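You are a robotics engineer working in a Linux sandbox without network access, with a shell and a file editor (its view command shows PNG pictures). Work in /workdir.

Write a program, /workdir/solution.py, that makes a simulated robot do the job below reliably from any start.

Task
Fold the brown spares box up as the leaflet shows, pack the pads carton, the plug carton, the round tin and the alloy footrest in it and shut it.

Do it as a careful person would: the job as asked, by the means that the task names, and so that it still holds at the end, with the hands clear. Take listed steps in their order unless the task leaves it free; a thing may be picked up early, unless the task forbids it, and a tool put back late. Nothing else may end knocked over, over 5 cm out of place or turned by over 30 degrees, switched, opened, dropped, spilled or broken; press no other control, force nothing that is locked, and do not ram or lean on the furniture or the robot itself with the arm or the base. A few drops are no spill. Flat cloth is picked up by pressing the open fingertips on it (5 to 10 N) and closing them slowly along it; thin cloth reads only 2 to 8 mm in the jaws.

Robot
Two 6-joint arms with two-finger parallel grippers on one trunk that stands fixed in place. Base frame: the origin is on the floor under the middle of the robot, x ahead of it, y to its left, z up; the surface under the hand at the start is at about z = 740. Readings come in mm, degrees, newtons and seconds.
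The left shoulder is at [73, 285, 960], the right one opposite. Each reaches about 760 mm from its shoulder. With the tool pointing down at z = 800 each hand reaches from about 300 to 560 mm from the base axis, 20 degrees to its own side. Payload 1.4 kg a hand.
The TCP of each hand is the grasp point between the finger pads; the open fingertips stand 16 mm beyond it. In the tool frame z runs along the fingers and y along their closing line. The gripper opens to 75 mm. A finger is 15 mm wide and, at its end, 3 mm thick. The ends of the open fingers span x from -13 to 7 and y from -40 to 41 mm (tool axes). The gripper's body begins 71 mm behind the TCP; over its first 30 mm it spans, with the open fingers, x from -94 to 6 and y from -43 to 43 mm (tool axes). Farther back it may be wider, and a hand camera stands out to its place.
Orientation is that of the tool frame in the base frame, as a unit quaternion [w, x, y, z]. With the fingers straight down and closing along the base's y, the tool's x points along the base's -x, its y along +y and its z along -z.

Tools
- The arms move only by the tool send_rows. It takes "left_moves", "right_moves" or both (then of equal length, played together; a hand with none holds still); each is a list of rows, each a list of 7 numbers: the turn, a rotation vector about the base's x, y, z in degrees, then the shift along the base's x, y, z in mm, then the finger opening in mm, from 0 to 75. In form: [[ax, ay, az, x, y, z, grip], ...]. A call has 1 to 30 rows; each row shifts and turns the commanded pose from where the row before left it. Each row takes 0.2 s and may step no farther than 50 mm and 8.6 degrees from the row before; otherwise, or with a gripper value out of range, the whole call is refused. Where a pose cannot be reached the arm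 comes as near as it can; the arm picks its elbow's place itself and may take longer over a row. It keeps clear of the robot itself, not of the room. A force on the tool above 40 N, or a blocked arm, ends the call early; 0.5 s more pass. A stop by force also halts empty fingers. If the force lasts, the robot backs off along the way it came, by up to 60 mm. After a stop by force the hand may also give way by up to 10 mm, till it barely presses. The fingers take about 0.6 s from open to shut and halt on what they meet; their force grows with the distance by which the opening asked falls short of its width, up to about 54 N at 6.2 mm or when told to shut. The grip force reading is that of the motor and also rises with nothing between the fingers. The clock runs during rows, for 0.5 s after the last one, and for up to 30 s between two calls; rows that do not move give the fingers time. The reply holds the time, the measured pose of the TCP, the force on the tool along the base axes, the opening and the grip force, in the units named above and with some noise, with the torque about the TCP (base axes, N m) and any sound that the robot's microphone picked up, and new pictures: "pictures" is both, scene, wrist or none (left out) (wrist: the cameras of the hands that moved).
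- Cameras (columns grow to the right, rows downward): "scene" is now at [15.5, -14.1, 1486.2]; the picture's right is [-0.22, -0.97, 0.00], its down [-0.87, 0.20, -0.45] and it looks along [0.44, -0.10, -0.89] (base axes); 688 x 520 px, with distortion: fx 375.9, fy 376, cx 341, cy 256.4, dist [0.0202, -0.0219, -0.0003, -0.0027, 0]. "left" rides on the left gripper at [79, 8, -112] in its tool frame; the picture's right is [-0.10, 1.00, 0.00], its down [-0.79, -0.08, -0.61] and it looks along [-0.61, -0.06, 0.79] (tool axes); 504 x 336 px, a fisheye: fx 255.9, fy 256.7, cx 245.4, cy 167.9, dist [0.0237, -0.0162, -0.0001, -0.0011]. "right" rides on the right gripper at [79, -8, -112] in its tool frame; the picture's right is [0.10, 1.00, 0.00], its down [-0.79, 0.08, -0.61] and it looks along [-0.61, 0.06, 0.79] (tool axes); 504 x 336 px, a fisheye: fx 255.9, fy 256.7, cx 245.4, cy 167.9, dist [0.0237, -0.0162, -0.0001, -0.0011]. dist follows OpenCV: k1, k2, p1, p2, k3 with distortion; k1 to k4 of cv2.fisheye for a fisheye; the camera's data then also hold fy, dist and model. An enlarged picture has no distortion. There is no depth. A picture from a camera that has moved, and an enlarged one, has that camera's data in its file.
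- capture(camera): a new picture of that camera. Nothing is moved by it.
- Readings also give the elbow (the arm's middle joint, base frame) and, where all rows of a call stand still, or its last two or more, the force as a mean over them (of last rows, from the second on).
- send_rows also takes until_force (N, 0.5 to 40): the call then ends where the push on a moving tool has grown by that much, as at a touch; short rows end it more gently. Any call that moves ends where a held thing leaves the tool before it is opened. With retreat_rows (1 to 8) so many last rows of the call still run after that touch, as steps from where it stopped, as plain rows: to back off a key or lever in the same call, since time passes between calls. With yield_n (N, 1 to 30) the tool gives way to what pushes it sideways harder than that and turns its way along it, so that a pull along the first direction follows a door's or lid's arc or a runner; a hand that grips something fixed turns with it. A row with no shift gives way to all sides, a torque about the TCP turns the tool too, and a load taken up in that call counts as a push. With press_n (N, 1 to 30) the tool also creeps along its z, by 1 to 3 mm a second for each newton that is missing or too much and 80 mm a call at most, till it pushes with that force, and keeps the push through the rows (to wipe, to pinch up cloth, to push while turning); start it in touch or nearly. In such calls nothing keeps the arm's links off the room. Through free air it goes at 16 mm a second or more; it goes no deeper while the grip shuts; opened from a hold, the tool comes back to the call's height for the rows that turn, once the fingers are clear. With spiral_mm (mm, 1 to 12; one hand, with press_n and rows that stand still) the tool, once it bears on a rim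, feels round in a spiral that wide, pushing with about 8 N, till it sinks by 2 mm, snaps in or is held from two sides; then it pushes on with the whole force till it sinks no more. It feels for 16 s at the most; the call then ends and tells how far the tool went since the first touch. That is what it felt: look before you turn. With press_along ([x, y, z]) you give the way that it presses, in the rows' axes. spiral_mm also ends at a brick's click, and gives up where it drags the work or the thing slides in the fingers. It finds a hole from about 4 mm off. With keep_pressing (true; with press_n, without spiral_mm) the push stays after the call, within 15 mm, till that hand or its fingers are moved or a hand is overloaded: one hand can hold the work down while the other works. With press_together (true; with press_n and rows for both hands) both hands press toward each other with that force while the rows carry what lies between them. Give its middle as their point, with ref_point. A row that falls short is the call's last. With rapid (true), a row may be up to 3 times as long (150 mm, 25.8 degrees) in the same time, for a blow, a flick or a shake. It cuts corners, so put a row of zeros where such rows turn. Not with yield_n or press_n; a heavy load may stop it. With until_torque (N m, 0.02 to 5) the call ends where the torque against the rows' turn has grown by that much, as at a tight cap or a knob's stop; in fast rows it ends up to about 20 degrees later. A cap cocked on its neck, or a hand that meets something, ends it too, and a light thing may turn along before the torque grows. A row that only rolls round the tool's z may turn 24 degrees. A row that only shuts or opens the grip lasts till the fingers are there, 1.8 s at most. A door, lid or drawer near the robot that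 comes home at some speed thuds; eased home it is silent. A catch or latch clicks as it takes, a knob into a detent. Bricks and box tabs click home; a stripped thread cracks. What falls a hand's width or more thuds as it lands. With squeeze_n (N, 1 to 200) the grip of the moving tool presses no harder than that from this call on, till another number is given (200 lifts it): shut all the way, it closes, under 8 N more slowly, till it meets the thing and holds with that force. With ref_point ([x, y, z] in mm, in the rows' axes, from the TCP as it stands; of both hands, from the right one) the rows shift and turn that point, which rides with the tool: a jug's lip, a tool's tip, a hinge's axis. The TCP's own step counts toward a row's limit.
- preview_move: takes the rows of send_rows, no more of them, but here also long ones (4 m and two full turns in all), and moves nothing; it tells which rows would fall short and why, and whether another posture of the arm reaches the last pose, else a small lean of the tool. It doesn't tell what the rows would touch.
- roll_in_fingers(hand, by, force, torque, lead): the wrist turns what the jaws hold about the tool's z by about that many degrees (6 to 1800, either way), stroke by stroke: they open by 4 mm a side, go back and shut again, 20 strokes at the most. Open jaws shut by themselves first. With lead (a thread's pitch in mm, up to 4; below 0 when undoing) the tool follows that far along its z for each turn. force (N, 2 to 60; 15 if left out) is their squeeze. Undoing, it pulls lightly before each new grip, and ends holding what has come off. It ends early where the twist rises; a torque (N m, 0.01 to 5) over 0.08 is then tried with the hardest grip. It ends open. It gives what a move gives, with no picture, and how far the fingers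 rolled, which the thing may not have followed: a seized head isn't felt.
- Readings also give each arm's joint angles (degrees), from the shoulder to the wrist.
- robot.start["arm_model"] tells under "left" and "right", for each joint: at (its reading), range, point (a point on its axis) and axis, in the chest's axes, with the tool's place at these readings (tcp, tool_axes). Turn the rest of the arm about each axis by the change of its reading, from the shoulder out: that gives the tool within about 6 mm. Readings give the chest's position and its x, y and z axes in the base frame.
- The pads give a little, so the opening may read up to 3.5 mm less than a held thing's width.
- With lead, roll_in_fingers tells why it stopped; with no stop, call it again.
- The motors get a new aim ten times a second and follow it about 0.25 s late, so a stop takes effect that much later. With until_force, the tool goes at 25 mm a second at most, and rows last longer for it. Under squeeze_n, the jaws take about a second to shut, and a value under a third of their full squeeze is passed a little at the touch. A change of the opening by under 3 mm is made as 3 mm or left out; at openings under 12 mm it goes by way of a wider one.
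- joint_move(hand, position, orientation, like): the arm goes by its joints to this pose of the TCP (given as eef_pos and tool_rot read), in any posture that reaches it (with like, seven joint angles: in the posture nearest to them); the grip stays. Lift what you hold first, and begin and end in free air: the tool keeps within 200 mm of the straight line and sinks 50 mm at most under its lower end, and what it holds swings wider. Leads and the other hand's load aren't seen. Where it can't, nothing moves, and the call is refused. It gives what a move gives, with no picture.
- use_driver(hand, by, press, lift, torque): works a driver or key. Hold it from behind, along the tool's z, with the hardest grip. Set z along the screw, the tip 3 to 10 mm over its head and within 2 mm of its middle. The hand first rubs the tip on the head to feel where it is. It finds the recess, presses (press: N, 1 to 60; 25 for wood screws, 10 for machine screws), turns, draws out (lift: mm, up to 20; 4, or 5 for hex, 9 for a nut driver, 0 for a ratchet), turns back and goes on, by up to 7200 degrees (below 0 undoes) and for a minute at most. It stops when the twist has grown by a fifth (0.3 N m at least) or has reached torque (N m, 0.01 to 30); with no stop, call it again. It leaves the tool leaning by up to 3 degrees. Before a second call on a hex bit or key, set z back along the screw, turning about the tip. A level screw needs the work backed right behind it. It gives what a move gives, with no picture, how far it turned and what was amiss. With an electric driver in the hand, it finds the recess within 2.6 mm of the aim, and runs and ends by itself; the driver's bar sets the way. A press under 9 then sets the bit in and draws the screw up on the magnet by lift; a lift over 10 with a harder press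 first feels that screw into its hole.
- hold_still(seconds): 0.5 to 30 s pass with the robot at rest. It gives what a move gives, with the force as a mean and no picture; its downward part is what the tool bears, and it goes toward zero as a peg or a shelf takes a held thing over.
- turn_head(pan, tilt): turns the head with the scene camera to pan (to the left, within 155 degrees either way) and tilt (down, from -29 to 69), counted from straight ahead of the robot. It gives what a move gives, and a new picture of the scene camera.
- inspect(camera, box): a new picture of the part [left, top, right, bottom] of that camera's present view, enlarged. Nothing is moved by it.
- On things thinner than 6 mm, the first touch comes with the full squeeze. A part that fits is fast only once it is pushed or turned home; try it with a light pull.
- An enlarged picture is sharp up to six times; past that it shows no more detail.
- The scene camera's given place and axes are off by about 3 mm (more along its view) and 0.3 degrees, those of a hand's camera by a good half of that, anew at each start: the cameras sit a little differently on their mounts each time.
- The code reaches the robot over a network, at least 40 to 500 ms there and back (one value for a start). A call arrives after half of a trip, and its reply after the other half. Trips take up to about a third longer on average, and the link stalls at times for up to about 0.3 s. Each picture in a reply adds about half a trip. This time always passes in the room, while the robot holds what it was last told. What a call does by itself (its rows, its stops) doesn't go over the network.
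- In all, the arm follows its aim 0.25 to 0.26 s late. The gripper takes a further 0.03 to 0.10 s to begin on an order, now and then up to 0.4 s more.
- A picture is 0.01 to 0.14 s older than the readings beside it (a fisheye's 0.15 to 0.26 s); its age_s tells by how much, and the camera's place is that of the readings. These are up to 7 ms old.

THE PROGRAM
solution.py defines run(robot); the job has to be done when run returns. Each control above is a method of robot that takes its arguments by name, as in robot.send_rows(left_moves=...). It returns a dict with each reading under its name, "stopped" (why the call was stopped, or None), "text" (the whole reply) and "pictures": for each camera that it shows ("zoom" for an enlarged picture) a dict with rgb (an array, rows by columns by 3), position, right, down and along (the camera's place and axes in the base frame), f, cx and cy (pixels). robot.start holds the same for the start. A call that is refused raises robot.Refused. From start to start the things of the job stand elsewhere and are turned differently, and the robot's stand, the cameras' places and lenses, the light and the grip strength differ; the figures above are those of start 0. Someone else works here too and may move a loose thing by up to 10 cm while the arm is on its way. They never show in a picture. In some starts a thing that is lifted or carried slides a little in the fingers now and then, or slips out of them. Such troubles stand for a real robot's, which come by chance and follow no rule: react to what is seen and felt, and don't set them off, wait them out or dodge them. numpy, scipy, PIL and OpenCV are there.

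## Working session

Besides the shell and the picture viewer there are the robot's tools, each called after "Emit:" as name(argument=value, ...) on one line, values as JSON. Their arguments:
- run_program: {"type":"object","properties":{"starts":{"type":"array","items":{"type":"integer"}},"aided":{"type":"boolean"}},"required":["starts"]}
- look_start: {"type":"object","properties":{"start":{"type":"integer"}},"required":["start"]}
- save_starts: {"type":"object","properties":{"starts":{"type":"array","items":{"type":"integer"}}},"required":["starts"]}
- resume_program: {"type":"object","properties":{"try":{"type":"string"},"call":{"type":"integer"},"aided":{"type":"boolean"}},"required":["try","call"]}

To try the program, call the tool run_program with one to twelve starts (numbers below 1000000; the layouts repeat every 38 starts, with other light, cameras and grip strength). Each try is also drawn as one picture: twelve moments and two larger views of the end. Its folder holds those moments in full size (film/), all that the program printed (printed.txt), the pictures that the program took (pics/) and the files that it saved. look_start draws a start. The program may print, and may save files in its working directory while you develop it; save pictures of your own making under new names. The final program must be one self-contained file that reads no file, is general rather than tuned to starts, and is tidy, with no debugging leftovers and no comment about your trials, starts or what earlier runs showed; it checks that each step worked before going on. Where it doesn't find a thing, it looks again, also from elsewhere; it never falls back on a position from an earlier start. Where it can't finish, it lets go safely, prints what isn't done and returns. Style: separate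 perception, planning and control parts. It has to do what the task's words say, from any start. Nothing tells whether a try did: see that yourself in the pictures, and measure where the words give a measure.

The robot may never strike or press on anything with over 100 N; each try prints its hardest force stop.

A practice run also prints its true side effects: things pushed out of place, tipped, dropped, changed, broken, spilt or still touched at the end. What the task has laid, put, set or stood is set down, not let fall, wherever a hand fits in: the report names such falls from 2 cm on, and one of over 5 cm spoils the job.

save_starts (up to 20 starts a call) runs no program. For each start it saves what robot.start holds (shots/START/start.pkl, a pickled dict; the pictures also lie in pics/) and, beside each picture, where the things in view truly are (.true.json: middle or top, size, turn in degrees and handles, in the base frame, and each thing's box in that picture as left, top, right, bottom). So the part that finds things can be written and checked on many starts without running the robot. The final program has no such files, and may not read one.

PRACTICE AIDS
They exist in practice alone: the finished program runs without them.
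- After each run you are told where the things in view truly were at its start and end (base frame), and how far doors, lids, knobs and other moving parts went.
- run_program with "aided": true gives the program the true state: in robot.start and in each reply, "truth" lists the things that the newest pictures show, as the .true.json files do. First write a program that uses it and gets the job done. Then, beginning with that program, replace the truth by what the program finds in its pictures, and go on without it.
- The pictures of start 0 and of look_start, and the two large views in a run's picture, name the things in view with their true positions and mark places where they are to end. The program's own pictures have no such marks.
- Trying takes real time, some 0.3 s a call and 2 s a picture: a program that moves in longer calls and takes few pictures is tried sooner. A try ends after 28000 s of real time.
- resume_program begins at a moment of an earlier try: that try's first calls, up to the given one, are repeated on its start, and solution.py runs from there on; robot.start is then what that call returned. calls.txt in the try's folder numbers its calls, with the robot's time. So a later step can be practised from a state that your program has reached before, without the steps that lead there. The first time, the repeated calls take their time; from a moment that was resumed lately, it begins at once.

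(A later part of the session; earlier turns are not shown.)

```bash
cd /workdir && cat lib/g_hands.py lib/i_pack.py lib/j_job.py
```

```text
# ======================================================================
# The job: moving about, looking and shifting the box
# ======================================================================

PARK = {"left": frame(DOWN, (250, 520, 1000)), "right": frame(DOWN, (250, -480, 1000))}
SURVEY = {"left": ((-20, (0, 15), (20, 120, 110)), (-80, (-90, 30), (-20, 20, 80)),
                   (30, (0, 10), (-40, 200, 80)), (-90, (0, 25), (-120, 60, 70))),
          "right": ((90, (90, 35), (0, -60, 80)), (40, (40, 20), (-30, -80, 110)),
                    (90, (0, 30), (-120, 0, 70)), (0, (60, 25), (-40, -140, 80)))}


class Worker:
    """The robot at the bench: what all steps of the job share."""

    def __init__(self, robot):
        self.rig = Rig(robot)
        self.eyes = Eyes(self.rig)
        self.left, self.right = self.rig.arms
        self.holder, self.bench, self.leaflet, self.things, self.done = None, None, [], {}, set()

    @property
    def box(self):
        return self.eyes.box

    def others(self, name):
        return [thing for key, thing in self.things.items() if key != name]

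    def obstacles(self, arm, without=None):
        other = self.rig.other(arm)
        return (other.hulls(other.pose, other.opening) + self.leaflet + [thing.hull() for thing in self.others(without)]
                + (self.box.slabs() if self.box else []))

    def travel(self, arm, pose, grip=None, speed=200.0):
        samples = free_way(arm, pose, arm.grip if grip is None else grip, self.obstacles(arm), speed)
        if self.rig.play({arm: samples}, free=True):
            raise Failure("the %s arm was stopped on its way" % arm.name)

    def park(self, *arms):
        for arm in arms or self.rig.arms:
            if distance(arm.goal, PARK[arm.name])[0] > 30:
                self.travel(arm, PARK[arm.name])

    def review(self, **folds):
        """Take the hands out of the view and find the box anew. Returns whether it is as it should be."""
        self.park()
        good = self.eyes.review(**folds)
        seen(self.eyes, None, good, folds)  # dev
        return good

    def look(self, arm, **folds):
        """Look at the box from where the hand is; if it isn't where it should be, find it and look again."""
        self.eyes.touched(5.0, 1.5)
        good = self.eyes.look(arm, **folds)
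        seen(self.eyes, arm, good, folds)  # dev
        if self.holder and not good and self.eyes.fit.support < 0.4:
            raise Failure("the box is not where the hand holds it")
        if good or self.holder:
            return
        stance, grip = inverse(self.box.pose) @ arm.goal, arm.grip
        if not (self.review(**folds) or self.review(**self.eyes.doubtful(folds))):
            raise Failure("the box is not seen clearly")
        if arm.margin(self.box.pose @ stance) > 0:
            self.travel(arm, self.box.pose @ stance, grip)
            good = self.eyes.look(arm, **folds)
            seen(self.eyes, arm, good, folds)  # dev

    def take_stock(self):
        """Find the flat blank, the bench's edges and the leaflet."""
        self.rig.move_both({arm: [PARK[arm.name]] for arm in self.rig.arms}, speed=220)
        for pan, tilt in ((12, 62), (-10, 62), (35, 58)):
            view = self.eyes.scene(self.rig.take(self.rig.robot.turn_head(pan=pan, tilt=tilt)))
            box, share = find_box(view, [Box(400, 100, 0)], np.arange(-180, 180, 2.0))
            if share > 0.4 and self.eyes.level_on(box):
                self.bench, self.leaflet = find_bench(view), find_leaflet(view)
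                log("bench", self.bench, "leaflet", self.leaflet and self.leaflet[0][:2, :2].round().tolist())  # dev
                return
        raise Failure("the flat blank is not to be seen")

    def survey(self, arm, views=4):
        """Learn the arm's pose error from several views of the blank."""
        for yaw, lean, tip in SURVEY[arm.name][:views]:
            spot = self.box.pose[:3, 3] + tip
            poses = [hand(yaw, lean, spot + share * (vec(370, 150 * arm.side, spot[2]) - spot)) for share in (0, 0.25, 0.5, 0.7)]
            for pose in [pose for pose in poses if arm.margin(pose) > 2][:1]:
                self.travel(arm, pose)
                good = self.eyes.look(arm)
                seen(self.eyes, arm, good)  # dev
                if not good:
                    self.review()

    def drag(self, spots, goal):
        """Slide the box to the goal under the open fingertips of one hand, or of both, which can turn it.
        spots: for each hand the places on the box where it may stand."""
        stands, motion = drag_stands(self.box, goal, spots, self.leaflet), goal.pose @ inverse(self.box.pose)
        for arm, pose in stands.items():
            self.travel(arm, raised(pose, 75), 75)
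        self.rig.move_both({arm: [raised(pose, 8)] for arm, pose in stands.items()}, speed=120)
        self.rig.move_both({arm: [raised(pose, 2), Step(pose, push=-Z * 11, wait=0.8)] for arm, pose in stands.items()}, speed=50)
        shifts = {arm: apply(motion, arm.point(TIP)) - arm.point(TIP) for arm in spots}
        targets, rest = {arm: arm.point(TIP) + shifts[arm] for arm in spots}, dict(shifts)

        def reached(arm):
            return frame(pos=(arm.point(TIP) - apply(stands[arm], TIP)) * (1, 1, 0)) @ stands[arm]
        for n in range(3):
            paths = {}
            for arm in spots:
                push = 11 * (0.5 * rest[arm] / max(3.0, np.linalg.norm(rest[arm])) - Z)
                before, stands[arm] = stands[arm], (frame(pos=rest[arm]) if n else motion) @ stands[arm]
                paths[arm] = [Step(before, push=push), Step(stands[arm], push=push), Step(stands[arm], push=push, wait=0.4)]
            if self.rig.move_both(paths, speed=80, loose=True):
                stands.update({arm: reached(arm) for arm in spots})
            rest = {arm: (targets[arm] - arm.point(TIP)) * (1, 1, 0) for arm in spots}
            tell(self.rig, " drag %s" % np.round(list(rest.values())).tolist())  # dev
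            if all(rest[arm] @ unit(shifts[arm]) < 5 for arm in spots):
                break
        ends = {arm: reached(arm) for arm in spots}
        self.rig.move_both({arm: [Step(end, push=-Z * 8), end, raised(end, 8), raised(end, 75)] for arm, end in ends.items()},
                           speed=120, free=True, loose=True)
        tell(self.rig, "dragged")  # dev
        x, y, _ = goal.pose[:3, 3] - np.mean(list(rest.values()), axis=0)
        self.eyes.box = goal.changed(x=x, y=y)
        self.eyes.touched(angle=3.0 + len(spots))
        self.look(next(iter(spots)))

    def bring(self, x, y, within=12.0, yaw=None, room=12.0):
        """Shift the box to this place, or as near to it as leaves room to the leaflet; if a yaw is given, turn it to that."""
        for _ in range(8):
            box = self.box
            swing = 0 if yaw is None or abs(y - box["y"]) > 110 else wrap(yaw - box["yaw"])
            goal = box.changed(x=x, y=y, yaw=box["yaw"] + np.clip(swing, -24, 24) * (abs(swing) > 5))
            while clearance(goal.slabs(), self.leaflet, room) < room:
                goal = goal.changed(x=goal["x"] - 3)
            across = (0, 50, -50, 90, -90) if box["near"] < 20 > box["far"] else (0,)
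            if abs(swing) > 5:
                ahead = 110 * (box["front"] > 45)
                self.drag({self.left: [vec(dx, ahead + 115, CARD) for dx in across],
                           self.right: [vec(dx, ahead - 100, CARD) for dx in across]}, goal)
            elif distance(box.pose, goal.pose)[0] > within or clearance(box.slabs(), self.leaflet, room) < room - 8:
                arm = self.left if y + box["y"] > 0 or box["near_back"] > 45 else self.right
                self.park(self.rig.other(arm))
                self.drag({arm: [vec(dx - 10, 215 if box["near_back"] > 45 else 20 * arm.side, CARD) for dx in across[:3]]}, goal)
            else:
                return

    def bear(self, arm, steps, press, along=-Z, **options):
        """Follow the steps while the robot keeps the tool bearing down with press; its aim drifts by that."""
        return self.rig.move(arm, *steps, press_n=float(press), press_along=along.tolist(), **options)

    def hold(self, arm, pose, press):
        """Set the shut fingertips down on the card and keep it pressed to the bench."""
        self.travel(arm, raised(pose, 25), 0)
        self.rig.move(arm, raised(pose, 8), speed=80)
        self.bear(arm, [Step(pose, push=-Z * force, wait=0.6) for force in (3, press - 8, press - 8)], press,
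                  speed=40, keep_pressing=True)
        self.holder = arm
        tell(self.rig, "hold", arm, self.box.pose)  # dev

    def lift_off(self, arm, height=70.0):
        self.rig.hold_measured([arm], 10)
        self.rig.move(arm, raised(arm.pose, height), loose=True)
        self.holder = None if arm is self.holder else self.holder


# ======================================================================
# The job: finding, moving and packing the things
# ======================================================================

SEARCH_AREA = (175, 760), (-500, 150)
SEARCH_POSES = [hand(yaw, (yaw, 15), (x, y, TABLE_Z + 130))
                for x, y, yaw in ((330, -200, 90), (330, -380, 90), (330, -150, -90), (400, -300, 0), (400, -100, 0))]


class Packer(Worker):
    """Handles the four things, all with the right hand."""

    def seek(self, *names):
        """Find the things from the head or, failing that, with the wrist camera from several places."""
        self.park()
        missing = list(names)
        for pose in [None] + SEARCH_POSES:
            if pose is None:
                view = self.eyes.zoom(np.array(corners(*SEARCH_AREA, (TABLE_Z,)), float), 12)
            elif self.right.margin(pose) > 2:
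                self.travel(self.right, pose, 75)
                view = self.eyes.wrist(self.right)
            for name in list(missing):
                thing = self.eyes.find(view, KINDS[name], *SEARCH_AREA, [t for n, t in self.things.items() if n not in missing])
                if thing:
                    self.things[name] = thing
                    missing.remove(name)
            if not missing:
                return
        raise Failure("the %s is not to be seen" % missing[0])

    def still_there(self, thing):
        """Look from the hand whether the thing lies where it should; note where it does lie."""
        name = thing.kind.name
        found = self.eyes.spot(self.right, thing, self.others(name))
        if found:
            self.things[name] = found
        else:
            self.seek(name)
        return bool(found) and found.off(thing) < 18

    def rake(self, name):
        """Slide a thing that lies too far off or hemmed in with the shut fingers. Returns whether there was a way."""
        arm = self.right
        plan = rake_way(arm, self.things[name], self.bench, self.obstacles(arm, name))
        if plan is None:
            return False
        self.travel(arm, drawn_back(plan[0], HOVER), 75)
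        plan = self.still_there(self.things[name]) and rake_way(arm, self.things[name], self.bench, self.obstacles(arm, name))
        if plan:
            pose, shift = plan
            end, push = frame(pos=shift) @ pose, 1.5 * unit(shift) - 3 * Z
            self.travel(arm, raised(pose, 32), 0)
            self.rig.move(arm, Step(raised(pose, 28), 0, wait=0.8), pose, Step(pose, push=push), Step(end, push=push),
                          raised(end, 50), speed=60, loose=True)
            tell(self.rig, " raked " + name, arm)  # dev
            self.seek(*self.loose_things())
        return True

    def make_room(self, name):
        """Bring a thing within the hand's reach, by moving it or else one of its neighbours."""
        apart = {n: gap(self.things[n].hull(), self.things[name].hull()) for n in self.loose_things() if n != name}
        names = [name] + sorted((n for n in apart if apart[n] < 25), key=apart.get)
        if not any(self.park_thing(n) or self.rake(n) for n in names):
            raise Failure("the %s lies where the hand cannot take it" % name)

    def carry(self, thing, grasp, opening, target):
        """Take the thing from under the hand, carry it and set it down. Returns whether it stayed in the jaws."""
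        arm, pose, end, width = self.right, thing.pose @ grasp, raised(target.pose @ grasp, -1), thing.kind.size[1]
        way = carry_way(arm, grasp, thing, target, self.obstacles(arm, thing.kind.name))
        if way is None or arm.margin(pose) < 0:
            return False
        stop = self.rig.move(arm, Step(drawn_back(pose, 35), opening), pose, Step(pose, wait=0.4), speed=70)
        tell(self.rig, " down", arm, thing.pose)  # dev
        stop = stop or self.rig.move(arm, Step(pose, 0, wait=0.6), Step(pose, wait=0.8), squeeze_n=18)
        tell(self.rig, " got", arm, thing.pose)  # dev
        if not stop and width - 6 < arm.opening < width + 8:
            stop = self.rig.move(arm, *way, speed=140) or self.rig.move(arm, end, Step(end, wait=0.4), speed=60)
            tell(self.rig, " set", arm, target.pose)  # dev
        held = not stop and width - 6 < arm.opening < width + 8
        self.release(arm, held or arm.opening < 10)
        return held

    def release(self, arm, down=True):
        """Open the jaws a little and draw them back; a thing that is not yet down is lowered till it rests."""
        if not down:
            self.rig.move(arm, raised(arm.goal, TABLE_Z + 5 - arm.point(TIP)[2]), speed=50, until_force=8.0)
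        pose = arm.goal
        self.rig.move(arm, Step(pose, min(75.0, arm.opening + 11)), Step(pose, wait=0.6), Step(drawn_back(pose, 24), wait=1.2),
                      drawn_back(pose, HOVER), speed=90, squeeze_n=200)
        tell(self.rig, " off")  # dev
        self.rig.move(arm, Step(arm.goal, 75, wait=0.6))

    def transfer(self, name, targets, steepest=np.inf):
        """One try at moving a thing to one of the targets. Returns how far off it then lies; None if there is no way."""
        arm = self.right
        plan = plan_transfer(arm, self.things[name], targets, self.obstacles(arm, name), steepest)
        if plan is None:
            return None
        thing, grasp, opening, target = plan
        log("transfer", name, thing.place[:2].round(), round(thing.yaw), "grasp", rotvec(grasp[:3, :3] @ DOWN).round(), round(grasp[0, 3]), opening, "to", target.place[:2].round(), round(target.yaw))  # dev
        self.travel(arm, drawn_back(thing.pose @ grasp, HOVER), 75)
        if not self.still_there(thing):
            return np.inf
        if self.carry(self.things[name], grasp, opening, target):
            self.still_there(target)
        else:
            self.seek(name)
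        return self.things[name].off(target)

    def park_thing(self, name):
        """Set a thing down out of the way. Returns whether there was a way to take it."""
        places = parking_places(self.right, self.things[name], self.bench, self.others(name))
        return self.transfer(name, places) is not None

    def clear_bench(self):
        """Move the things that lie where the blank is to be folded; those nearest to the hand go first."""
        for _ in range(14):
            names = sorted((n for n, thing in self.things.items() if not out_of_the_way(self.right, thing, self.bench, 515, 0)),
                           key=lambda n: np.linalg.norm(self.things[n].place - self.right.kin.base))
            if not names:
                return
            if not any(self.park_thing(name) for name in names):
                self.make_room(names[-1])
        raise Failure("the bench cannot be cleared")

    def packed(self, name):
        return self.box.holds(self.things[name].hull())

    def loose_things(self):
        return [name for name in KINDS if not self.packed(name)]

    def pack(self, name):
        """Put a thing in its place in the box; one that ends a little off is set right once."""
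        arm, corrected = self.right, False
        for n in range(7):
            if not self.packed(name):
                self.travel(arm, self.box.pose @ hand(90, (90, 10), (0, 10, 90)), 75)
                self.look(arm)
            off = self.transfer(name, packing_places(self.box, KINDS[name], n > 2), 30)
            log("pack", name, "off", off and round(off, 1), apply(inverse(self.box.pose), self.things[name].place).round())  # dev
            if self.packed(name):
                if off is None or off < 7 or corrected:
                    return
                corrected = True
            elif off is None:
                self.make_room(name)
        raise Failure("the %s is not in the box" % name)


# ======================================================================
# The job: its steps in order, each with its check
# ======================================================================

LOCKED = dict(front=90.0, top=90.0, inner=90.0, near=89.0, far=89.0, near_front=90.0, far_front=90.0)
SHUT = dict(back=90.0, lid=90.0, flap=90.0, near_back=90.0, far_back=90.0, near_wing=90.0, far_wing=90.0)


class Job(Folder, Packer):
    """The whole job. Each step can be begun again after a failure."""

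    def steps(self):
        """The inner wall's crease is worked first: once the sides stand, the hand has no room for that."""
        return [("find the blank and the things", self.look_round),
                ("clear the bench", self.clear_bench),
                ("lay the blank out", self.lay_out),
                ("work the inner wall's crease", partial(self.crease, "inner", 0, -X, (368, 150), bend=0, least=32)),
                ("fold the far side up", partial(self.stand_up, "far", 35, (-10, -110), 28, 83.0)),
                ("fold the near side up", partial(self.stand_up, "near", 32, (-10, -110), 15, 81.0)),
                ("turn the ears in", self.fold_ears),
                ("roll the front wall and lock it", self.fold_front),
                ("fold the lid's flap up", partial(self.crease, "flap", 0, -X, (380, -90), bend=25, least=48, room=30)),
                ("fold the lid's far wing up", partial(self.stand_up, "far_wing", 235, (-25, 138), 22, 94.0)),
                ("fold the lid's near wing up", partial(self.stand_up, "near_wing", 235, (-25, 138), 22, 94.0)),
                ("raise the back wall", self.fold_back),
                *[("pack the " + name, partial(self.pack, name)) for name in KINDS],
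                ("shut the lid", self.close)]

    def look_round(self):
        self.take_stock()
        self.seek(*KINDS)
        self.survey(self.right)

    def lay_out(self):
        self.park(self.right)
        self.survey(self.left)
        self.bring(385, 125, 110)
        self.park(self.left)
        self.survey(self.right, 2)
        self.bring(375, 125, 40, yaw=5)

    def fold_ears(self):
        self.seek(*KINDS)
        self.clear_bench()
        self.bring(375, 14, 15, yaw=2)
        self.tuck_ears(self.left, ("near_back", "far_back"), (-10, -105))
        self.tuck_ears(self.right, ("far_front", "near_front"), (-10, 112))

    def fold_front(self):
        if self.box["top"] < 75:
            self.bring(372, 22, 20, yaw=2, room=55)
            if self.box["front"] < 30:
                self.raise_front()
            before = self.box
            self.roll_front()
            self.eyes.expect(**LOCKED)
            if not self.as_expected(20):
                self.eyes.expect(**dict({name: before[name] for name in LOCKED}, front=50.0, top=35.0, inner=68.0))
                self.review(front=(0, 90), top=(0, 60), inner=(30, 90))
                raise Failure("the front wall has not locked")
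        self.press_home()

    def fold_back(self):
        self.bring(385, -90, 25)
        if self.box["back"] < 25:
            self.raise_back()
        self.review(back=(0, 70))
        if self.box["back"] < 25:
            raise Failure("the back wall does not stay up")

    def close(self):
        self.park()
        self.eyes.choose([dict(back=back, lid=lid, flap=60.0) for back, lid in product((35, 50, 65, 82), (3, 20, 38, 58))] + [SHUT])
        self.review(**{name: (max(0, self.box[name] - 14), min(92, self.box[name] + 14)) for name in ("back", "lid")})
        self.travel(self.right, self.box.pose @ hand(0, (90, 50), (0, -120, 110)), 0)
        self.look(self.right)
        self.shut_lid()
        self.eyes.expect(**SHUT)
        if not self.as_expected(8):
            raise Failure("the lid does not stay shut")

    def as_expected(self, most):
        """Whether no more than so many square centimetres of card stand out beyond the outline that the box should have."""
        good = self.review()
        log("   overhang %.1f" % overhang(self.eyes.zoom(box_points(self.box), 60), self.box))  # dev
        return good and overhang(self.eyes.zoom(box_points(self.box), 60), self.box) < most

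    def let_go(self):
        """Free both hands and take them clear of the work."""
        self.holder = None
        for arm in self.rig.arms:
            if distance(arm.goal, PARK[arm.name])[0] > 30:
                self.rig.hold_measured([arm], 4)
                if arm.opening > 14 and arm.squeeze > 8 and arm.grip < 5:
                    self.release(arm, False)
                low = max(0.0, TABLE_Z + 100 - arm.point(TIP)[2])
                out = drawn_back(arm.goal, min(low, 40.0))
                self.rig.move(arm, Step(arm.goal, min(75.0, arm.opening + 25) * (arm.opening > 1)), Step(arm.goal, wait=0.8),
                              out, raised(out, low - out[2, 3] + arm.goal[2, 3]), speed=80, loose=True, squeeze_n=200)
        self.park()

    def attempt(self, step, tries=4):
        """Do a step; after a failure let go, look again and begin it anew. Returns whether it is done."""
        for n in range(tries):
            try:
                if n:
                    self.let_go()
                    if self.box:
                        self.review() or self.review(**self.eyes.doubtful({}))
                step()
                return True
            except (Failure, self.rig.robot.Refused) as trouble:
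                print("Trouble:", trouble)
                log("TROUBLE", trouble)  # dev
        return False


def run(robot):
    job = Job(robot)
    steps = job.steps()
    while steps and job.attempt(steps[0][1]):
        steps.pop(0)
    job.attempt(job.let_go)
    print("Not done: " + "; ".join(name for name, _ in steps) if steps else "The box is folded, packed and shut.")
```

Emit:
resume_program(try="056_start23", call=615, aided=true)

```text
start 23: the program ran to its end; ended at 1717 s after 70 calls; force stops 0; side effects: none; picture: runs/066_start23/film.png
truly, at the start (base frame, mm): brown spares box middle [452.0, 61.0, 741.0], turned -5.0 degrees; pads carton middle [259.0, -254.0, 750.0], turned 86.0 degrees; brown spares box inside top [452.0, 62.0, 743.0], turned -5.0 degrees; plug carton middle [587.0, -304.0, 750.0], turned -89.0 degrees; round tin middle [416.0, -264.0, 750.0], turned -146.0 degrees; alloy footrest middle [343.0, -297.0, 750.0], turned -91.0 degrees; brown spares box left front ear middle [325.0, -42.0, 741.0], turned to -0.0 degrees (shut 90.0, open 0.0); brown spares box left side middle [334.0, 70.0, 741.0], turned to 0.0 degrees (shut 90.0, open 0.0); brown spares box front wall middle [443.0, -52.0, 741.0], turned to -0.0 degrees (shut 90.0, open 0.0); brown spares box wall top middle [440.0, -82.0, 741.0], turned to -0.0 degrees (shut 90.0, open 0.0); brown spares box left back ear middle [344.0, 182.0, 741.0], turned to 0.0 degrees (shut 90.0, open 0.0); brown spares box inner wall middle [438.0, -111.0, 741.0], turned to -0.0 degrees (shut 90.0, open 0.0); brown spares box back wall middle [461.0, 173.0, 741.0], turned to -0.0 degrees (shut 90.0, open 0.0); brown spares box right front ear middle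 [560.0, -61.0, 741.0], turned to -0.0 degrees (shut 90.0, open 0.0); brown spares box right side middle [570.0, 51.0, 741.0], turned to 0.0 degrees (shut 90.0, open 0.0); brown spares box left lid wing middle [363.0, 293.0, 741.0], turned to 0.0 degrees (shut 90.0, open 0.0)
truly, at the end (base frame, mm): brown spares box middle [385.0, -76.0, 741.0], turned 2.0 degrees; pads carton middle [381.0, -43.0, 753.0], turned 91.0 degrees; brown spares box inside top [385.0, -75.0, 743.0], turned 2.0 degrees; plug carton middle [433.0, -71.0, 753.0], turned 91.0 degrees; round tin middle [374.0, -111.0, 753.0], turned -60.0 degrees; alloy footrest middle [328.0, -72.0, 753.0], turned -89.0 degrees; brown spares box wall top middle [389.0, -160.0, 795.0], turned to 88.0 degrees (shut 90.0, open 0.0); brown spares box front wall middle [389.0, -163.0, 768.0], turned to 89.5 degrees (shut 90.0, open 0.0); brown spares box inner wall middle [389.0, -156.0, 769.0], turned to 91.2 degrees (shut 90.0, open 0.0)
truly, parts that move: brown spares box left front ear turns from 90 (shut) to 0 (open) degrees: -0 at the start, -0 to 90.9 on the way, 89.6 at the end; brown spares box left side turns from 90 (shut) to 0 (open) degrees: 0 at the start, 0 to 89.4 on the way, 89.4 at the end; brown spares box front wall turns from 90 (shut) to 0 (open) degrees: -0 at the start, -0 to 90.5 on the way, 89.5 at the end; brown spares box wall top turns from 90 (shut) to 0 (open) degrees: -0 at the start, -0 to 88.5 on the way, 88 at the end; brown spares box left back ear turns from 90 (shut) to 0 (open) degrees: 0 at the start, 0 to 93.1 on the way, 89.5 at the end; brown spares box inner wall turns from 90 (shut) to 0 (open) degrees: -0 at the start, -0 to 91.2 on the way, 91.2 at the end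; brown spares box back wall turns from 90 (shut) to 0 (open) degrees: -0 at the start, -0 to 90.6 on the way, 85.8 at the end; brown spares box right front ear turns from 90 (shut) to 0 (open) degrees: -0 at the start, -0 to -0 on the way, -0 at the end
Trouble: forced
Trouble: the lid does not stay shut
```

```bash
cd /workdir && cat lib/e_eyes.py lib/d_control.py
```

```text
# ======================================================================
# Looking: the cameras, tied to one world frame
# ======================================================================

DOWN = np.diag([-1.0, 1.0, -1.0])


class Eyes:
    """Takes pictures. The world frame is the scene camera's, levelled on the flat blank."""

    def __init__(self, rig):
        self.rig, self.robot = rig, rig.robot
        self.level, self.box, self.doubt = np.eye(4), None, np.zeros((3, 3))
        self.overview, self.known, self.fit = View(rig.robot.start["pictures"]["scene"]), set(), None

    def scene(self, reply=None):
        reply = reply or self.robot.capture(camera="scene")
        TRUTH.update(truth_of(reply))  # dev
        self.overview = View(reply["pictures"]["scene"])
        self.overview.pose = self.level @ self.overview.given
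        return self.overview

    def zoom(self, points, margin=8):
        """An enlarged scene picture that holds the points."""
        self.overview.pose = self.level @ self.overview.given
        pixels = self.overview.project(points)
        low = np.maximum(pixels.min(0) - margin, 0)
        high = np.minimum(pixels.max(0) + margin, self.overview.size - 1)
        view = View(self.robot.inspect(camera="scene", box=[int(v) for v in (*low, *high)])["pictures"]["zoom"])
        view.pose = self.level @ view.given
        return view

    def wrist(self, arm):
        reply = self.robot.capture(camera=arm.name)
        TRUTH.update(truth_of(reply))  # dev
        view = View(reply["pictures"][arm.name])
        view.pose = arm.pose @ arm.mount
        return view

    def robot_hulls(self, viewer=None):
        """Convex point sets that cover both arms, without the camera that is looking."""
        hulls = []
        for arm in self.rig.arms:
            parts = hand_parts(arm.opening)
            hulls += [apply(arm.pose, part) for part in (parts[:3] if arm is viewer else parts)]
            if arm is not viewer:
                hulls += arm_parts(arm.kin, arm.q)
        return hulls

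    def blocker(self, viewer=None, margin=4.0):
        hulls = self.robot_hulls(viewer)
        fixed = None if viewer is None else (viewer.pose @ viewer.mount)[:3, 3]

        def blocked(points, eye):
            if fixed is not None:
                points, eye = points + fixed - eye, fixed
            return hidden_by(hulls, points, eye, margin) | (points[:, 0] < PLATE_SHADOW)
        return blocked

    def level_on(self, box):
        """Take the flat blank as the measure of the bench's height and tilt. Returns whether it is seen clearly."""
        view = self.zoom(box_points(box))
        fit = Fit(view, box, dict(x=10, y=10, yaw=3, z=5, roll=0.3, pitch=0.3), blocked=self.blocker()).run(18)
        if fit.support < 0.7:
            return False
        eye, centre = view.pose[:3, 3], fit.box.pose[:3, 3]
        x, y, _ = centre + (centre - eye) * (TABLE_Z - centre[2]) / (centre[2] - eye[2])
        flat = Box(x, y, fit.box["yaw"])
        self.level = flat.pose @ inverse(fit.box.pose) @ self.level
        self.box, self.overview.pose = flat, self.level @ self.overview.given
        return True

    def touched(self, shift=14.0, angle=3.0):
        """The box may have slid by about this much."""
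        self.doubt = np.diag(np.maximum(np.diag(self.doubt), vec(shift, shift, angle) ** 2))

    def expect(self, **folds):
        """Note folds that the work fixes more closely than a picture tells them."""
        self.box = self.box.changed(**folds)
        self.known |= set(folds)

    def adopt(self, box, folds):
        """Take over a fitted box; known folds stay as they are unless they were asked for."""
        self.known -= set(folds)
        self.box = box.changed(**{name: self.box[name] for name in self.known})

    def doubtful(self, folds):
        """These ranges of folds, and a wide one for every other worked crease that is not known."""
        box = self.box
        return {n: folds.get(n, (max(0, box[n] - 24), box[n] + 20)) for n in PANELS
                if n in folds or (box[n] > 5 and n not in self.known)}

    def scan_folds(self, view, folds, blocked):
        """Scan the creases whose angles are in doubt. Returns the Box, and the spreads of its worked creases."""
        box = self.box
        for name, (low, high) in folds.items():
            box = box.changed(**{name: Fit(view, box, blocked=blocked).scan(name, np.arange(low, high + 1, 2.0))})
        return box, {name: 2.0 for name in PANELS if abs(box[name]) > 1 or name in folds}

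    def fit_wrist(self, arm, view, folds):
        box, blocked, pivot = self.box, self.blocker(arm), arm.pose[:3, 3]
        shift, angle = arm.error.spreads(arm.q)
        reach = min(30.0, 8 + 1.2 * shift + 6 * angle)
        slide, swing = self.doubt[0, 0] ** 0.5, self.doubt[2, 2] ** 0.5
        spreads = (2 * np.hypot(shift, slide), 2 * np.hypot(angle, swing))
        skip = [n for name in folds for n in carried(name)]
        view.pose = arm.pose @ arm.mount
        if slide > 3:
            view.pose = inverse(Fit(view, box, blocked=blocked, skip=skip).locate(3 * slide, 3 * swing)) @ view.pose
        if folds:
            view.pose, reach = Fit(view, box, {}, spreads, blocked, pivot, skip).run(reach).camera, 4.0
        return Fit(view, *self.scan_folds(view, folds, blocked), spreads, blocked, pivot).run(reach)

    def look(self, arm, **folds):
        """From one wrist picture, update the box and the arm's pose error. folds: for the creases that have just been
        worked, the least and greatest likely angle. Returns whether the picture served."""
        view, box = self.wrist(arm), self.box
        for ranges in (folds, self.doubtful(folds)):
            self.fit = fit = self.fit_wrist(arm, view, ranges)
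            if fit.support >= 0.7 and fit.count >= 40:
                break
            log("   weak look %.2f n %d" % (fit.support, fit.count))  # dev
        else:
            return False
        learnt = arm.error.learn(arm.q, arm.heading, fit.camera @ inverse(arm.mount), fit.cov[-6:, -6:],
                                 box.pose[:3, 3], self.doubt)
        if learnt is None:
            return False
        (dx, dy, swing), self.doubt = learnt
        self.adopt(fit.box.changed(x=box["x"] + dx, y=box["y"] + dy, yaw=box["yaw"] + swing), folds)
        arm.goal = arm.error.true_pose(arm.goal_q, np.zeros(6))
        return True

    def choose(self, states):
        """Tell by its outline in which of these states the box is."""
        self.box, _ = find_box(self.scene(), [self.box.changed(**folds) for folds in states], np.arange(-24, 25, 4.0))

    def review(self, **folds):
        """Find the box anew with the head's camera, wherever it has got to. Returns whether it is as the model says."""
        overview = self.scene()
        for swing, step in ((60, 3.0), (4, 1.0)):
            self.box, _ = find_box(overview, [self.box], self.box["yaw"] + np.arange(-swing, swing + 0.1, step))
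        view, blocked, free = self.zoom(box_points(self.box), 20), self.blocker(), dict(x=8, y=8, yaw=3)
        self.box = Fit(view, self.box, free, blocked=blocked, skip=[n for name in folds for n in carried(name)]).run(16).box
        box, bent = self.scan_folds(view, folds, blocked)
        self.fit = Fit(view, box, dict(free, **bent), blocked=blocked).run(8)
        self.adopt(self.fit.box, folds)
        self.doubt = np.diag([2.5 ** 2, 2.5 ** 2, 0.8 ** 2])
        return self.fit.support > 0.6

    def find(self, view, kind, x_range, y_range, others):
        """The thing of that kind within the area and clear of the other things, or None."""
        def allowed(xs, ys):
            return np.all([xs > -np.inf] + [np.hypot(xs - o.place[0], ys - o.place[1]) > 25 for o in others], axis=0)
        thing, score = find_thing(view, kind, x_range, y_range, allowed)
        log("   find", kind.name, "%.2f" % score, thing.place[:2].round(), round(thing.yaw))  # dev
        return Thing(kind, *thing.place[:2], thing.yaw, CARD * self.box.holds(thing.place)) if score > 0.37 else None

    def spot(self, arm, thing, others, reach=125):
        """Look for a thing with the wrist camera, round the place where it should be."""
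        x, y, _ = thing.place
        seen = self.find(self.wrist(arm), thing.kind, (x - reach, x + reach), (y - reach, y + reach), others)
        return seen and seen.turned(thing.yaw + (0 if thing.kind.round else wrap(2 * (seen.yaw - thing.yaw)) / 2))


def box_points(box, names=PANELS):
    frames = box.frames()
    return np.concatenate([apply(frames[n], np.c_[PANELS[n].outline, np.zeros(len(PANELS[n].outline))]) for n in names])


# ======================================================================
# Control: the two arms
# ======================================================================

STIFFNESS = vec(80, 80, 80, 22, 15, 15)
FRICTION_LAG = vec(0.33, 1.1, 0.8, 0.7, 0.55, 0.55)
WRIST_DELAY = vec(0, 0, 0, 0.17, 0.16, 0.13)
LINK_FLEX = 0.11
MOST_GIVE = 12.0
ROW_TIME = 0.2
TIP = vec(1.5, 0, 16)
STAND = (((-44, 0, -60), 232, 930), ((84, 0, -122), 194, 893))


class Failure(Exception):
    """A step cannot be done or did not work."""


class PoseError:
    """Learns how the true tool pose differs from the one read: joint offsets, sag, play, and the seat of base and hand."""

    SPREADS = np.r_[[1.5] * 6, 0.01, 0.08, 0.12, 0.25, 0.4, 0.2, [0.05] * 6, [2.5] * 3, [0.25] * 3, [6.0] * 3,
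                    0.4, 0.6, 0.3]
    TYPICAL = np.r_[[0.0] * 6, 0, 0.03, 0.1, 0.35, 0.4, 0, -0.14, -0.03, 0, 0, -0.13, -0.1, [0.0] * 9, 0, -1.1, 0]
    MASSES = ((1, 1, vec(0, 0, 132), 1.5), (2, 2, vec(122, 0, 55), 1.0), (3, 3, vec(50, 0, 20), 0.5),
              (4, 4, vec(0, 0, -40), 0.4), (5, 4, vec(80, 0, -50), 0.7))

    def __init__(self, kin):
        self.kin = kin
        self.mean, self.cov = self.TYPICAL.copy(), np.diag(self.SPREADS ** 2)

    def gravity(self, q):
        motions, torques = self.kin.links(q), np.zeros(6)
        for link, origin, offset, mass in self.MASSES:
            centre = apply(motions[link], self.kin.points[origin] + offset)
            for j in range(link + 1):
                axis, arm = motions[j][:3, :3] @ self.kin.axes[j], centre - apply(motions[j], self.kin.points[j])
                torques[j] += (axis[1] * arm[0] - axis[0] * arm[1]) * 9.81e-3 * mass
        return torques

    def basis(self, q, heading):
        jac, tool = self.kin.jacobian(q), self.kin.forward(q)
        swing = np.radians(np.cross(np.eye(3), tool[:3, 3] - self.kin.base)).T
        return np.c_[jac, jac * self.gravity(q), jac * heading, np.kron(np.eye(2), tool[:3, :3]),
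                     np.block([[np.eye(3), swing], [np.zeros((3, 3)), np.eye(3)]])]

    def true_pose(self, q, heading):
        """The joints' share of the error is applied exactly, the seats' share to first order."""
        m = self.mean
        tool = self.kin.forward(q + m[:6] + m[6:12] * self.gravity(q) + m[12:18] * heading)
        return frame(pos=m[24:27]) @ about(self.kin.base, m[27:30], 1.0) @ tool @ frame(turn(m[21:24]), m[18:21])

    def spreads(self, q):
        basis = self.basis(q, np.zeros(6))
        variance = np.diag(basis @ self.cov @ basis.T)
        return np.sqrt(variance[:3].max()) + 1.0, np.sqrt(variance[3:].max()) + 0.3

    def learn(self, q, heading, seen, cov, centre, doubt):
        """seen: the tool's pose as a picture of the box gives it; doubt: covariance of the box's x, y and yaw.
        Returns the box's share of the miss and the doubt that is left, or None if the miss is past belief."""
        expected, size = self.true_pose(q, heading), len(self.mean)
        miss = np.r_[seen[:3, 3] - expected[:3, 3], rotvec(seen[:3, :3] @ expected[:3, :3].T)]
        swing = np.r_[np.radians(np.cross(Z, seen[:3, 3] - centre)), Z]
        basis = np.c_[self.basis(q, heading), -np.eye(6)[:, :2], -swing]
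        prior = block_diag(self.cov, doubt)
        noise = cov + np.diag([0.6 ** 2] * 3 + [0.12 ** 2] * 3)
        weight = np.linalg.inv(basis @ prior @ basis.T + noise)
        gain = prior @ basis.T @ weight
        step, left = gain @ miss, prior - gain @ basis @ prior
        LAST["chi"] = miss @ weight @ miss, (step[size:] / np.sqrt(np.diag(doubt) + 1e-6)).round(1)  # dev
        if np.linalg.norm(step[size:size + 2]) > 5 + 3 * np.sqrt(doubt[0, 0]):
            return None
        self.mean, self.cov = self.mean + step[:size], left[:size, :size]
        return step[size:], left[size:, size:]


def read_pose(reply, name):
    w, x, y, z = reply[name + "_tool_rot"]
    return frame(Rotation.from_quat([x, y, z, w]).as_matrix(), reply[name + "_eef_pos"])


class Arm:
    """One arm's state: what it was told (aim), what it is meant to reach (goal) and where it truly is (pose)."""

    def __init__(self, name, start):
        self.name, self.side = name, 1 if name == "left" else -1
        self.kin = Kinematics(start["arm_model"][name], vec(*start["chest position"]))
        self.error = PoseError(self.kin)
        self.mount = inverse(read_pose(start, name)) @ View(start["pictures"][name]).given
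        self.heading, self.trim = np.zeros((2, 6))
        self.stand_room = 8.0
        self.q = self.kin.solve(read_pose(start, name))[0]
        self.read(start)
        self.grip = float(np.clip(self.opening, 0, 75))
        self.forget_aim()

    def read(self, reply):
        q = self.kin.solve(read_pose(reply, self.name))[0]
        self.heading = np.clip(self.heading + (q - self.q) / 0.4, -1, 1)
        self.q, self.opening = q, reply[self.name + "_opening"]
        self.force, self.squeeze = vec(*reply[self.name + "_ft_force"]), reply[self.name + "_finger_force"]
        if self.name + "_joint angles" in reply:
            self.posture = list(reply[self.name + "_joint angles"])

    def forget_aim(self):
        """After a stop the robot holds the pose that it has reached."""
        self.aim, self.goal_q, self.goal = self.kin.forward(self.q), self.q, self.pose
        self.lead, self.push = np.zeros((2, 6))

    @property
    def pose(self):
        return self.error.true_pose(self.q, self.heading)

    def point(self, at):
        """Where a point of the tool truly is, with the links bent by the present push."""
        return apply(self.error.true_pose(self.q - LINK_FLEX * self.give(self.q, self.push), self.heading), at)

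    @property
    def miss(self):
        """Where the fingertips are, from where they are meant to be."""
        return self.point(TIP) - apply(self.goal, TIP)

    def joints_for(self, pose):
        """The readings at which the tool truly has this pose."""
        wanted = pose
        for _ in range(3):
            q, margin = self.kin.solve(wanted)
            wanted = pose @ inverse(self.error.true_pose(q, np.zeros(6))) @ self.kin.forward(q)
        return self.kin.solve(wanted)

    def margin(self, pose, room=0.0):
        """Above 0 if the arm reaches the pose without meeting a joint's limit, and with this room to the robot's stand."""
        q, margin = self.joints_for(pose)
        for point, front, top in STAND:
            x, _, z = apply(self.kin.forward(q), point)
            margin = min(margin, (max(x - front, z - top) - room) / 2)
        return margin

    def hulls(self, pose, opening):
        """Hand and arm as convex point sets, with the tool at this pose."""
        return [apply(pose, part) for part in hand_parts(opening)] + arm_parts(self.kin, self.kin.solve(pose)[0])

    def give(self, q, push):
        """By how many degrees the joints yield while the tool exerts this force (N) and torque (N m)."""
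        jac = self.kin.jacobian(q)
        give = np.degrees((np.degrees(jac[:3].T @ push[:3]) / 1000 + jac[3:].T @ push[3:]) / STIFFNESS)
        return give / max(1.0, np.abs(give).max() / MOST_GIVE)

    def shortfall(self, play=2.0):
        """By how far the fingertips fall short of their goal, and the further push that would make up for it."""
        short = -self.miss
        lever = self.goal[:3, :3] @ TIP
        jac = self.kin.jacobian(self.q)
        swing = np.degrees(jac[:3]) + np.cross(jac[3:].T, lever).T
        force = np.linalg.solve(swing / STIFFNESS @ swing.T / 1000, short - np.clip(short, -play, play))
        return np.linalg.norm(short), np.r_[force, np.cross(lever, force) / 1000]

    def sample(self, steps, speed, loose=False):
        """Joint angles, opening and push for each row along straight legs between the waypoints.
        loose: what is out of reach is only come near to."""
        samples, pose, grip, push = [], self.goal, self.grip, self.push
        for step in steps:
            shift, angle = distance(pose, step.pose)
            target = grip if step.grip is None else step.grip
            count = int(np.ceil(max(shift / (ROW_TIME * speed), angle / min(6.0, 0.06 * speed), abs(target - grip) / 25,
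                                    np.linalg.norm((step.push - push)[:3]) / 4, step.wait / ROW_TIME, 0.5) - 1e-6))
            for share in np.arange(1, count + 1) / count:
                q, margin = self.joints_for(blend(pose, step.pose, share))
                if margin < -1 and not loose:
                    raise Failure("the %s arm cannot reach %s" % (self.name, np.round(step.pose[:3, 3])))
                q = np.clip(q, *self.kin.limits.T)
                samples.append((q, grip + (target - grip) * share, push + (step.push - push) * share))
            pose, grip, push = step.pose, target, step.push
        return samples

    def swing(self, poses, grip, speed):
        """Samples that go from pose to pose by the joints."""
        samples, q = [], self.goal_q
        for pose in poses:
            target, margin = self.joints_for(pose)
            if margin < -1:
                raise Failure("the %s arm cannot reach %s" % (self.name, np.round(pose[:3, 3])))
            shift, angle = distance(self.kin.forward(q), self.kin.forward(target))
            count = int(max(shift / (ROW_TIME * speed), angle / 7, np.abs(target - q).max() / 7)) + 1
            samples += [(q + (target - q) * share, grip, np.zeros(6)) for share in np.arange(1, count + 1) / count]
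            q = target
        return samples

    def rows(self, samples):
        """The samples as rows, led ahead by the friction's lag, the wrist's delay and the yield under the push."""
        rows, samples = [], samples + samples[-1:]
        for n, (q, self.grip, self.push) in enumerate(samples):
            rate = (samples[min(n + 1, len(samples) - 1)][0] - self.goal_q) / (2 * ROW_TIME)
            self.lead = np.clip(self.lead + (q - self.goal_q) / 0.15, -1, 1)
            self.goal_q = q
            command = q + FRICTION_LAG * self.lead + WRIST_DELAY * rate + self.trim
            command += (1 + LINK_FLEX) * self.give(q, self.push)
            aim = self.kin.forward(np.clip(command, *self.kin.limits.T))
            row = np.r_[rotvec(aim[:3, :3] @ self.aim[:3, :3].T), aim[:3, 3] - self.aim[:3, 3]]
            row /= max(1.0, np.linalg.norm(row[:3]) / 8.55, np.linalg.norm(row[3:]) / 49.5)
            self.aim = frame(turn(row[:3]) @ self.aim[:3, :3], self.aim[:3, 3] + row[3:])
            rows.append([*map(float, row), float(np.clip(self.grip, 0, 75))])
        self.goal = self.error.true_pose(self.goal_q, np.zeros(6))
        return rows


class Step:
    """A waypoint: true tool pose, finger opening (None: unchanged), the force that the tool's point at pushes with
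    (or force and torque about the TCP), and the least time for the leg."""

    def __init__(self, pose, grip=None, push=(0, 0, 0), at=(0, 0, 16), wait=0.0):
        self.pose, self.grip, self.wait = pose, grip, wait
        self.push = push if len(push) == 6 else np.r_[push, np.cross(pose[:3, :3] @ at, push) / 1000]


class Rig:
    """Sends paths to the robot and keeps both arms' state."""

    def __init__(self, robot):
        self.robot = robot
        self.left, self.right = Arm("left", robot.start), Arm("right", robot.start)
        self.arms = (self.left, self.right)
        self.reply, self.heard = robot.start, ""

    def other(self, arm):
        return self.right if arm is self.left else self.left

    def take(self, reply):
        self.reply = reply
        self.heard += "".join(line for line in reply.get("text", "").splitlines() if line.startswith("heard"))
        for arm in self.arms:
            if arm.name + "_eef_pos" in reply:
                arm.read(reply)
        return reply

    def move(self, arm, *steps, **options):
        return self.move_both({arm: steps}, **options)

    def move_both(self, paths, speed=150.0, free=False, loose=False, **options):
        """Follow the waypoints at speed mm a second; free: they end in free air, where the miss trims the joints.
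        Returns why the robot stopped early, or None."""
        return self.play({arm: arm.sample([s if isinstance(s, Step) else Step(s) for s in steps], speed, loose)
                          for arm, steps in paths.items()}, free, **options)

    def insist(self, arm, step, **options):
        """Card that shifts in the jaws stops a call: go on to the waypoint all the same."""
        for _ in range(3):
            stop = self.move(arm, step, **options)
            if "left the tool" not in (stop or ""):
                return stop
        return None

    def follow(self, arm, steps, speed=80.0, within=5.5, most=8.0):
        """Go from waypoint to waypoint against a load that is not well known: push on by what the arm falls short."""
        extra = np.zeros(6)
        for step in steps:
            for _ in range(2):
                stop = self.insist(arm, Step(step.pose, step.grip, step.push + extra, wait=step.wait), speed=speed)
                tell(self, "  follow %s" % extra[:3].round(), arm, self.ref)  # dev
                if stop:
                    return stop
                short, push = arm.shortfall()
                extra = 0.8 * extra + 0.8 * push
                extra /= max(1.0, np.linalg.norm(extra[:3]) / most)
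                if short < within:
                    break
            if short > 3 * within:
                return "blocked"
        return None

    ref = None  # dev

    def play(self, plans, free=False, **options):
        length = max(len(samples) for samples in plans.values())
        for part in np.array_split(np.arange(length), int(np.ceil(length / 29))):
            moves = {arm.name + "_moves": arm.rows([samples[min(n, len(samples) - 1)] for n in part])
                     for arm, samples in plans.items()}
            reply = self.take(self.robot.send_rows(**moves, **options))
            if reply["stopped"]:
                for arm in self.arms:
                    arm.forget_aim()
                return reply["stopped"]
            if "out of reach" in reply["text"]:
                log("OUT OF REACH", [v for k, v in reply.items() if "out of reach" in k])  # dev
                for arm in plans:
                    arm.stand_room = min(16.0, arm.stand_room + 4)
                return self.hold_measured(plans)
        for arm in plans if free else ():
            arm.trim = np.clip(arm.trim + 0.3 * np.clip(arm.goal_q - arm.q, -0.8, 0.8), -1.0, 1.0)
        return None

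    def hold_measured(self, arms, rise=15.0):
        """After a call that fell short the aim is not known: set it anew a little above the present pose."""
        for arm in arms:
            pose = frame(pos=Z * rise) @ arm.kin.forward(arm.q)
            x, y, z, w = Rotation.from_matrix(pose[:3, :3]).as_quat()
            try:
                self.take(self.robot.joint_move(hand=arm.name, position=pose[:3, 3].tolist(), orientation=[w, x, y, z],
                                                like=arm.posture))
            except self.robot.Refused as refusal:
                log("REFUSED", refusal)  # dev
                pose = arm.kin.forward(arm.q)
            arm.forget_aim()
            arm.aim = pose
        return "out of reach"
```

```bash
cd /workdir && cat runs/066_start23/log.txt | cut -c1-230
```

```text
restored 615 1557.7 1558.2
   look HEAD True #620 n 231 sup 0.82 chi 0 box 382 -79 2.0 (387 -80 2) back 34(0) lid 2(0)
   look r True #622 n 128 sup 0.74 chi 7 box 380 -83 2.0 (387 -80 2) 
[1580.5] hold r g 0.0 gF 44 tip [ -3 -67 52] off [-3 5 -5] rot [ 5 2 -1] F [-5 -2 14] lag 13/7 | (387 -80 741 2 0) pads(383 -46 753 91 0) plug(435 -75 753 91 0) tin(376 -115 753 -61 0) rest(330 -75 753 -90 0) top=88 front=90 inner
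[1586.3] half l g 71.8 gF 0 tip [ 4 53 86] off [ 4 3 -0] rot [ 0 -1 0] F [-6 6 3] lag 15/2 | lid=51 back=91 far_wing=98 
[1592.6] low l g 71.8 gF 0 tip [ 4 46 76] off [ 4 3 -0] rot [ 0 -0 -0] F [-3 5 4] lag 17/2 | lid=65 near_wing=96 
[1594.6] flap 64/9 short -0 extra -0.1 r g 0.0 gF 43 tip [ 1 -98 80] off [1 1 1] rot [ 0 -0 -0] F [-5 -3 1] lag 7/1 |  
[1594.6]  left l g 71.8 gF 0 tip [ 4 46 76] off [ 4 3 -0] rot [ 0 -0 -0] F [-4 6 4] lag 18/3 |  
[1596.3] flap 64/-4 short 3 extra 0.3 r g 0.0 gF 42 tip [ 1 -86 70] off [ 1 -1 -3] rot [-0 -0 -0] F [-4 -4 -2] lag 21/4 | flap=79 
[1596.3]  left l g 71.8 gF 0 tip [ 3 45 76] off [ 3 2 -0] rot [ 0 -0 -0] F [-2 8 8] lag 24/2 |  
[1597.9] flap 64/-16 short 1 extra 0.5 r g 0.0 gF 43 tip [ 1 -72 66] off [ 1 1 -5] rot [-1 -0 0] F [ 0 -4 -0] lag 22/5 | flap=100 
[1597.9]  left l g 71.8 gF 0 tip [ 3 45 75] off [ 3 2 -1] rot [ 0 -0 -0] F [-5 9 11] lag 37/4 |  
[1599.5] flap 64/-26 short -2 extra 0.2 r g 0.0 gF 42 tip [ -0 -60 67] off [ 0 4 -4] rot [-0 -0 0] F [ 2 -2 0] lag 19/5 | flap=117 
[1599.5]  left l g 71.8 gF 0 tip [ 3 45 75] off [ 3 3 -1] rot [ 1 -0 0] F [-0 8 12] lag 45/5 |  
[1601.3] flap 69/-25 short -4 extra -0.5 r g 0.0 gF 43 tip [ -1 -58 70] off [-1 6 -1] rot [ 1 -0 1] F [-2 -1 2] lag 12/4 | flap=124 lid=70 
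[1601.3]  left l g 71.8 gF 0 tip [ 3 43 71] off [ 3 2 -2] rot [ 1 -0 0] F [-2 8 14] lag 47/5 |  
TROUBLE forced
   look HEAD False #643 n 18 sup 0.06 chi 7 box 376 -104 -20.7 (386 -78 2) back 36(91) lid 4(70) flap 60(124)
   look HEAD False #645 n 16 sup 0.06 chi 7 box 376 -106 -21.8 (386 -78 2) back 41(91) lid 4(70) flap 60(124)
   look HEAD True #648 n 221 sup 0.76 chi 7 box 381 -85 2.1 (386 -78 2) back 37(91) lid 50(70) flap 60(124)
   weak look 0.61 n 105
   weak look 0.61 n 110
   look r False #650 n 110 sup 0.61 chi 7 box 381 -85 2.1 (386 -78 2) back 37(91) lid 50(70)
   look HEAD True #653 n 231 sup 0.80 chi 7 box 381 -83 2.1 (386 -78 2) back 41(91) lid 47(70)
   weak look 0.63 n 117
   weak look 0.62 n 116
   look r False #655 n 116 sup 0.62 chi 7 box 381 -83 2.1 (386 -78 2) lid 47(70)
[1649.7] hold r g 0.0 gF 43 tip [ -2 -68 53] off [-2 4 -5] rot [ 5 3 -2] F [-3 -4 14] lag 15/7 | (386 -77 741 2 0) plug(434 -72 753 91 0) tin(375 -112 753 -60 0) near_back=90 far_back=90 back=48 
[1656.2] half l g 72.0 gF 0 tip [ 1 43 90] off [ 1 -6 4] rot [-1 -0 -1] F [-6 3 4] lag 18/3 | pads(381 -43 753 91 0) rest(329 -72 753 -89 0) flap=70 back=88 
[1662.5] low l g 72.0 gF 0 tip [ 1 36 79] off [ 1 -7 3] rot [-1 -0 -0] F [-7 5 4] lag 21/3 | lid=74 
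[1664.5] flap 64/9 short -2 extra -0.3 r g 0.0 gF 43 tip [ 3 -96 79] off [ 3 2 -0] rot [ 0 -1 -0] F [-6 -2 2] lag 5/0 |  
[1664.5]  left l g 72.0 gF 0 tip [ 1 36 79] off [ 1 -7 3] rot [-1 -0 -0] F [-3 2 4] lag 23/4 |  
[1666.2] flap 64/-4 short -7 extra -1.4 r g 0.0 gF 43 tip [ 3 -76 77] off [3 9 3] rot [ 1 -1 0] F [-7 -3 1] lag 10/2 | flap=75 lid=77 back=90 
[1666.2]  left l g 72.2 gF 0 tip [ 0 33 77] off [ 0 -10  1] rot [-1 -0 -0] F [-2 4 4] lag 23/3 |  
[1667.8] flap 64/-16 short 1 extra -1.2 r g 0.0 gF 43 tip [ 3 -73 72] off [3 0 1] rot [ 0 -1 0] F [-1 -5 2] lag 17/4 | flap=63 lid=83 
[1667.8]  left l g 72.0 gF 0 tip [ 1 34 74] off [ 1 -9 -2] rot [-1 -1 -0] F [-3 5 8] lag 37/5 |  
[1669.3] flap 64/-26 short 2 extra -0.9 r g 0.0 gF 43 tip [ 2 -64 72] off [ 2 -1 1] rot [-1 -1 0] F [-0 -2 4] lag 18/4 | flap=49 lid=86 back=88 
[1669.3]  left l g 71.8 gF 0 tip [ 1 35 73] off [ 1 -7 -3] rot [ 0 -1 -0] F [-3 3 11] lag 44/6 |  
[1671.2] flap 69/-25 short -14 extra -3.0 r g 0.0 gF 43 tip [ 0 -49 77] off [ 0 16 6] rot [ 3 -0 1] F [-2 0 3] lag 9/1 | lid=85 back=90 
[1671.2]  left l g 72.0 gF 0 tip [ 1 32 70] off [ 1 -10 -2] rot [-1 -0 -0] F [-3 4 12] lag 47/6 |  
[1673.2] flap 73/-22 short -8 extra -3.0 r g 0.0 gF 43 tip [ -3 -58 69] off [-3 9 3] rot [2 0 1] F [1 0 2] lag 6/1 |  
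[1673.2]  left l g 72.0 gF 0 tip [ 1 30 68] off [ 1 -10 -1] rot [-1 -1 -0] F [-5 7 12] lag 46/5 |  
[1675.2] flap 78/-19 short -10 extra -3.0 r g 0.0 gF 43 tip [ -3 -58 67] off [-3 11 7] rot [3 0 1] F [-3 1 3] lag 7/0 | flap=45 
[1675.2]  left l g 72.2 gF 0 tip [ 1 28 64] off [ 1 -11 -1] rot [-1 -1 -0] F [-5 8 12] lag 44/4 |  
[1676.8] flap 82/-15 short -9 extra -3.0 r g 0.0 gF 42 tip [ -1 -64 68] off [-1 9 8] rot [2 0 1] F [-7 3 3] lag 6/0 |  
[1676.8]  left l g 72.2 gF 0 tip [ 1 27 62] off [ 1 -11  0] rot [-1 -1 -0] F [-5 8 12] lag 45/4 |  
[1679.2] out l g 72.0 gF 0 tip [ 2 28 62] off [ 2 -10  1] rot [-1 -1 -0] F [ 2 -0 9] lag 36/5 |  
[1684.5] home 3 r g 0.0 gF 43 tip [ -2 -61 58] off [-2 3 3] rot [ 1 0 -0] F [-4 0 7] lag 22/3 | flap=4 lid=91 back=88 
[1686.6] home 7 r g 0.0 gF 42 tip [ -2 -61 56] off [-2 3 1] rot [ 1 0 -0] F [-1 -0 12] lag 33/6 | flap=-4 
[1688.6] home 13 r g 0.0 gF 43 tip [ -3 -61 51] off [-3 3 -4] rot [ 1 1 -0] F [ 1 -1 15] lag 47/9 | flap=-43 lid=93 
[1694.7] shut | flap=-4 lid=75 back=86 
   look HEAD True #682 n 118 sup 0.74 chi 7 box 381 -80 2.3 (385 -76 2) lid 90(75) flap 90(-4)
   overhang 112.6
TROUBLE the lid does not stay shut
[1716.5] end |  
```

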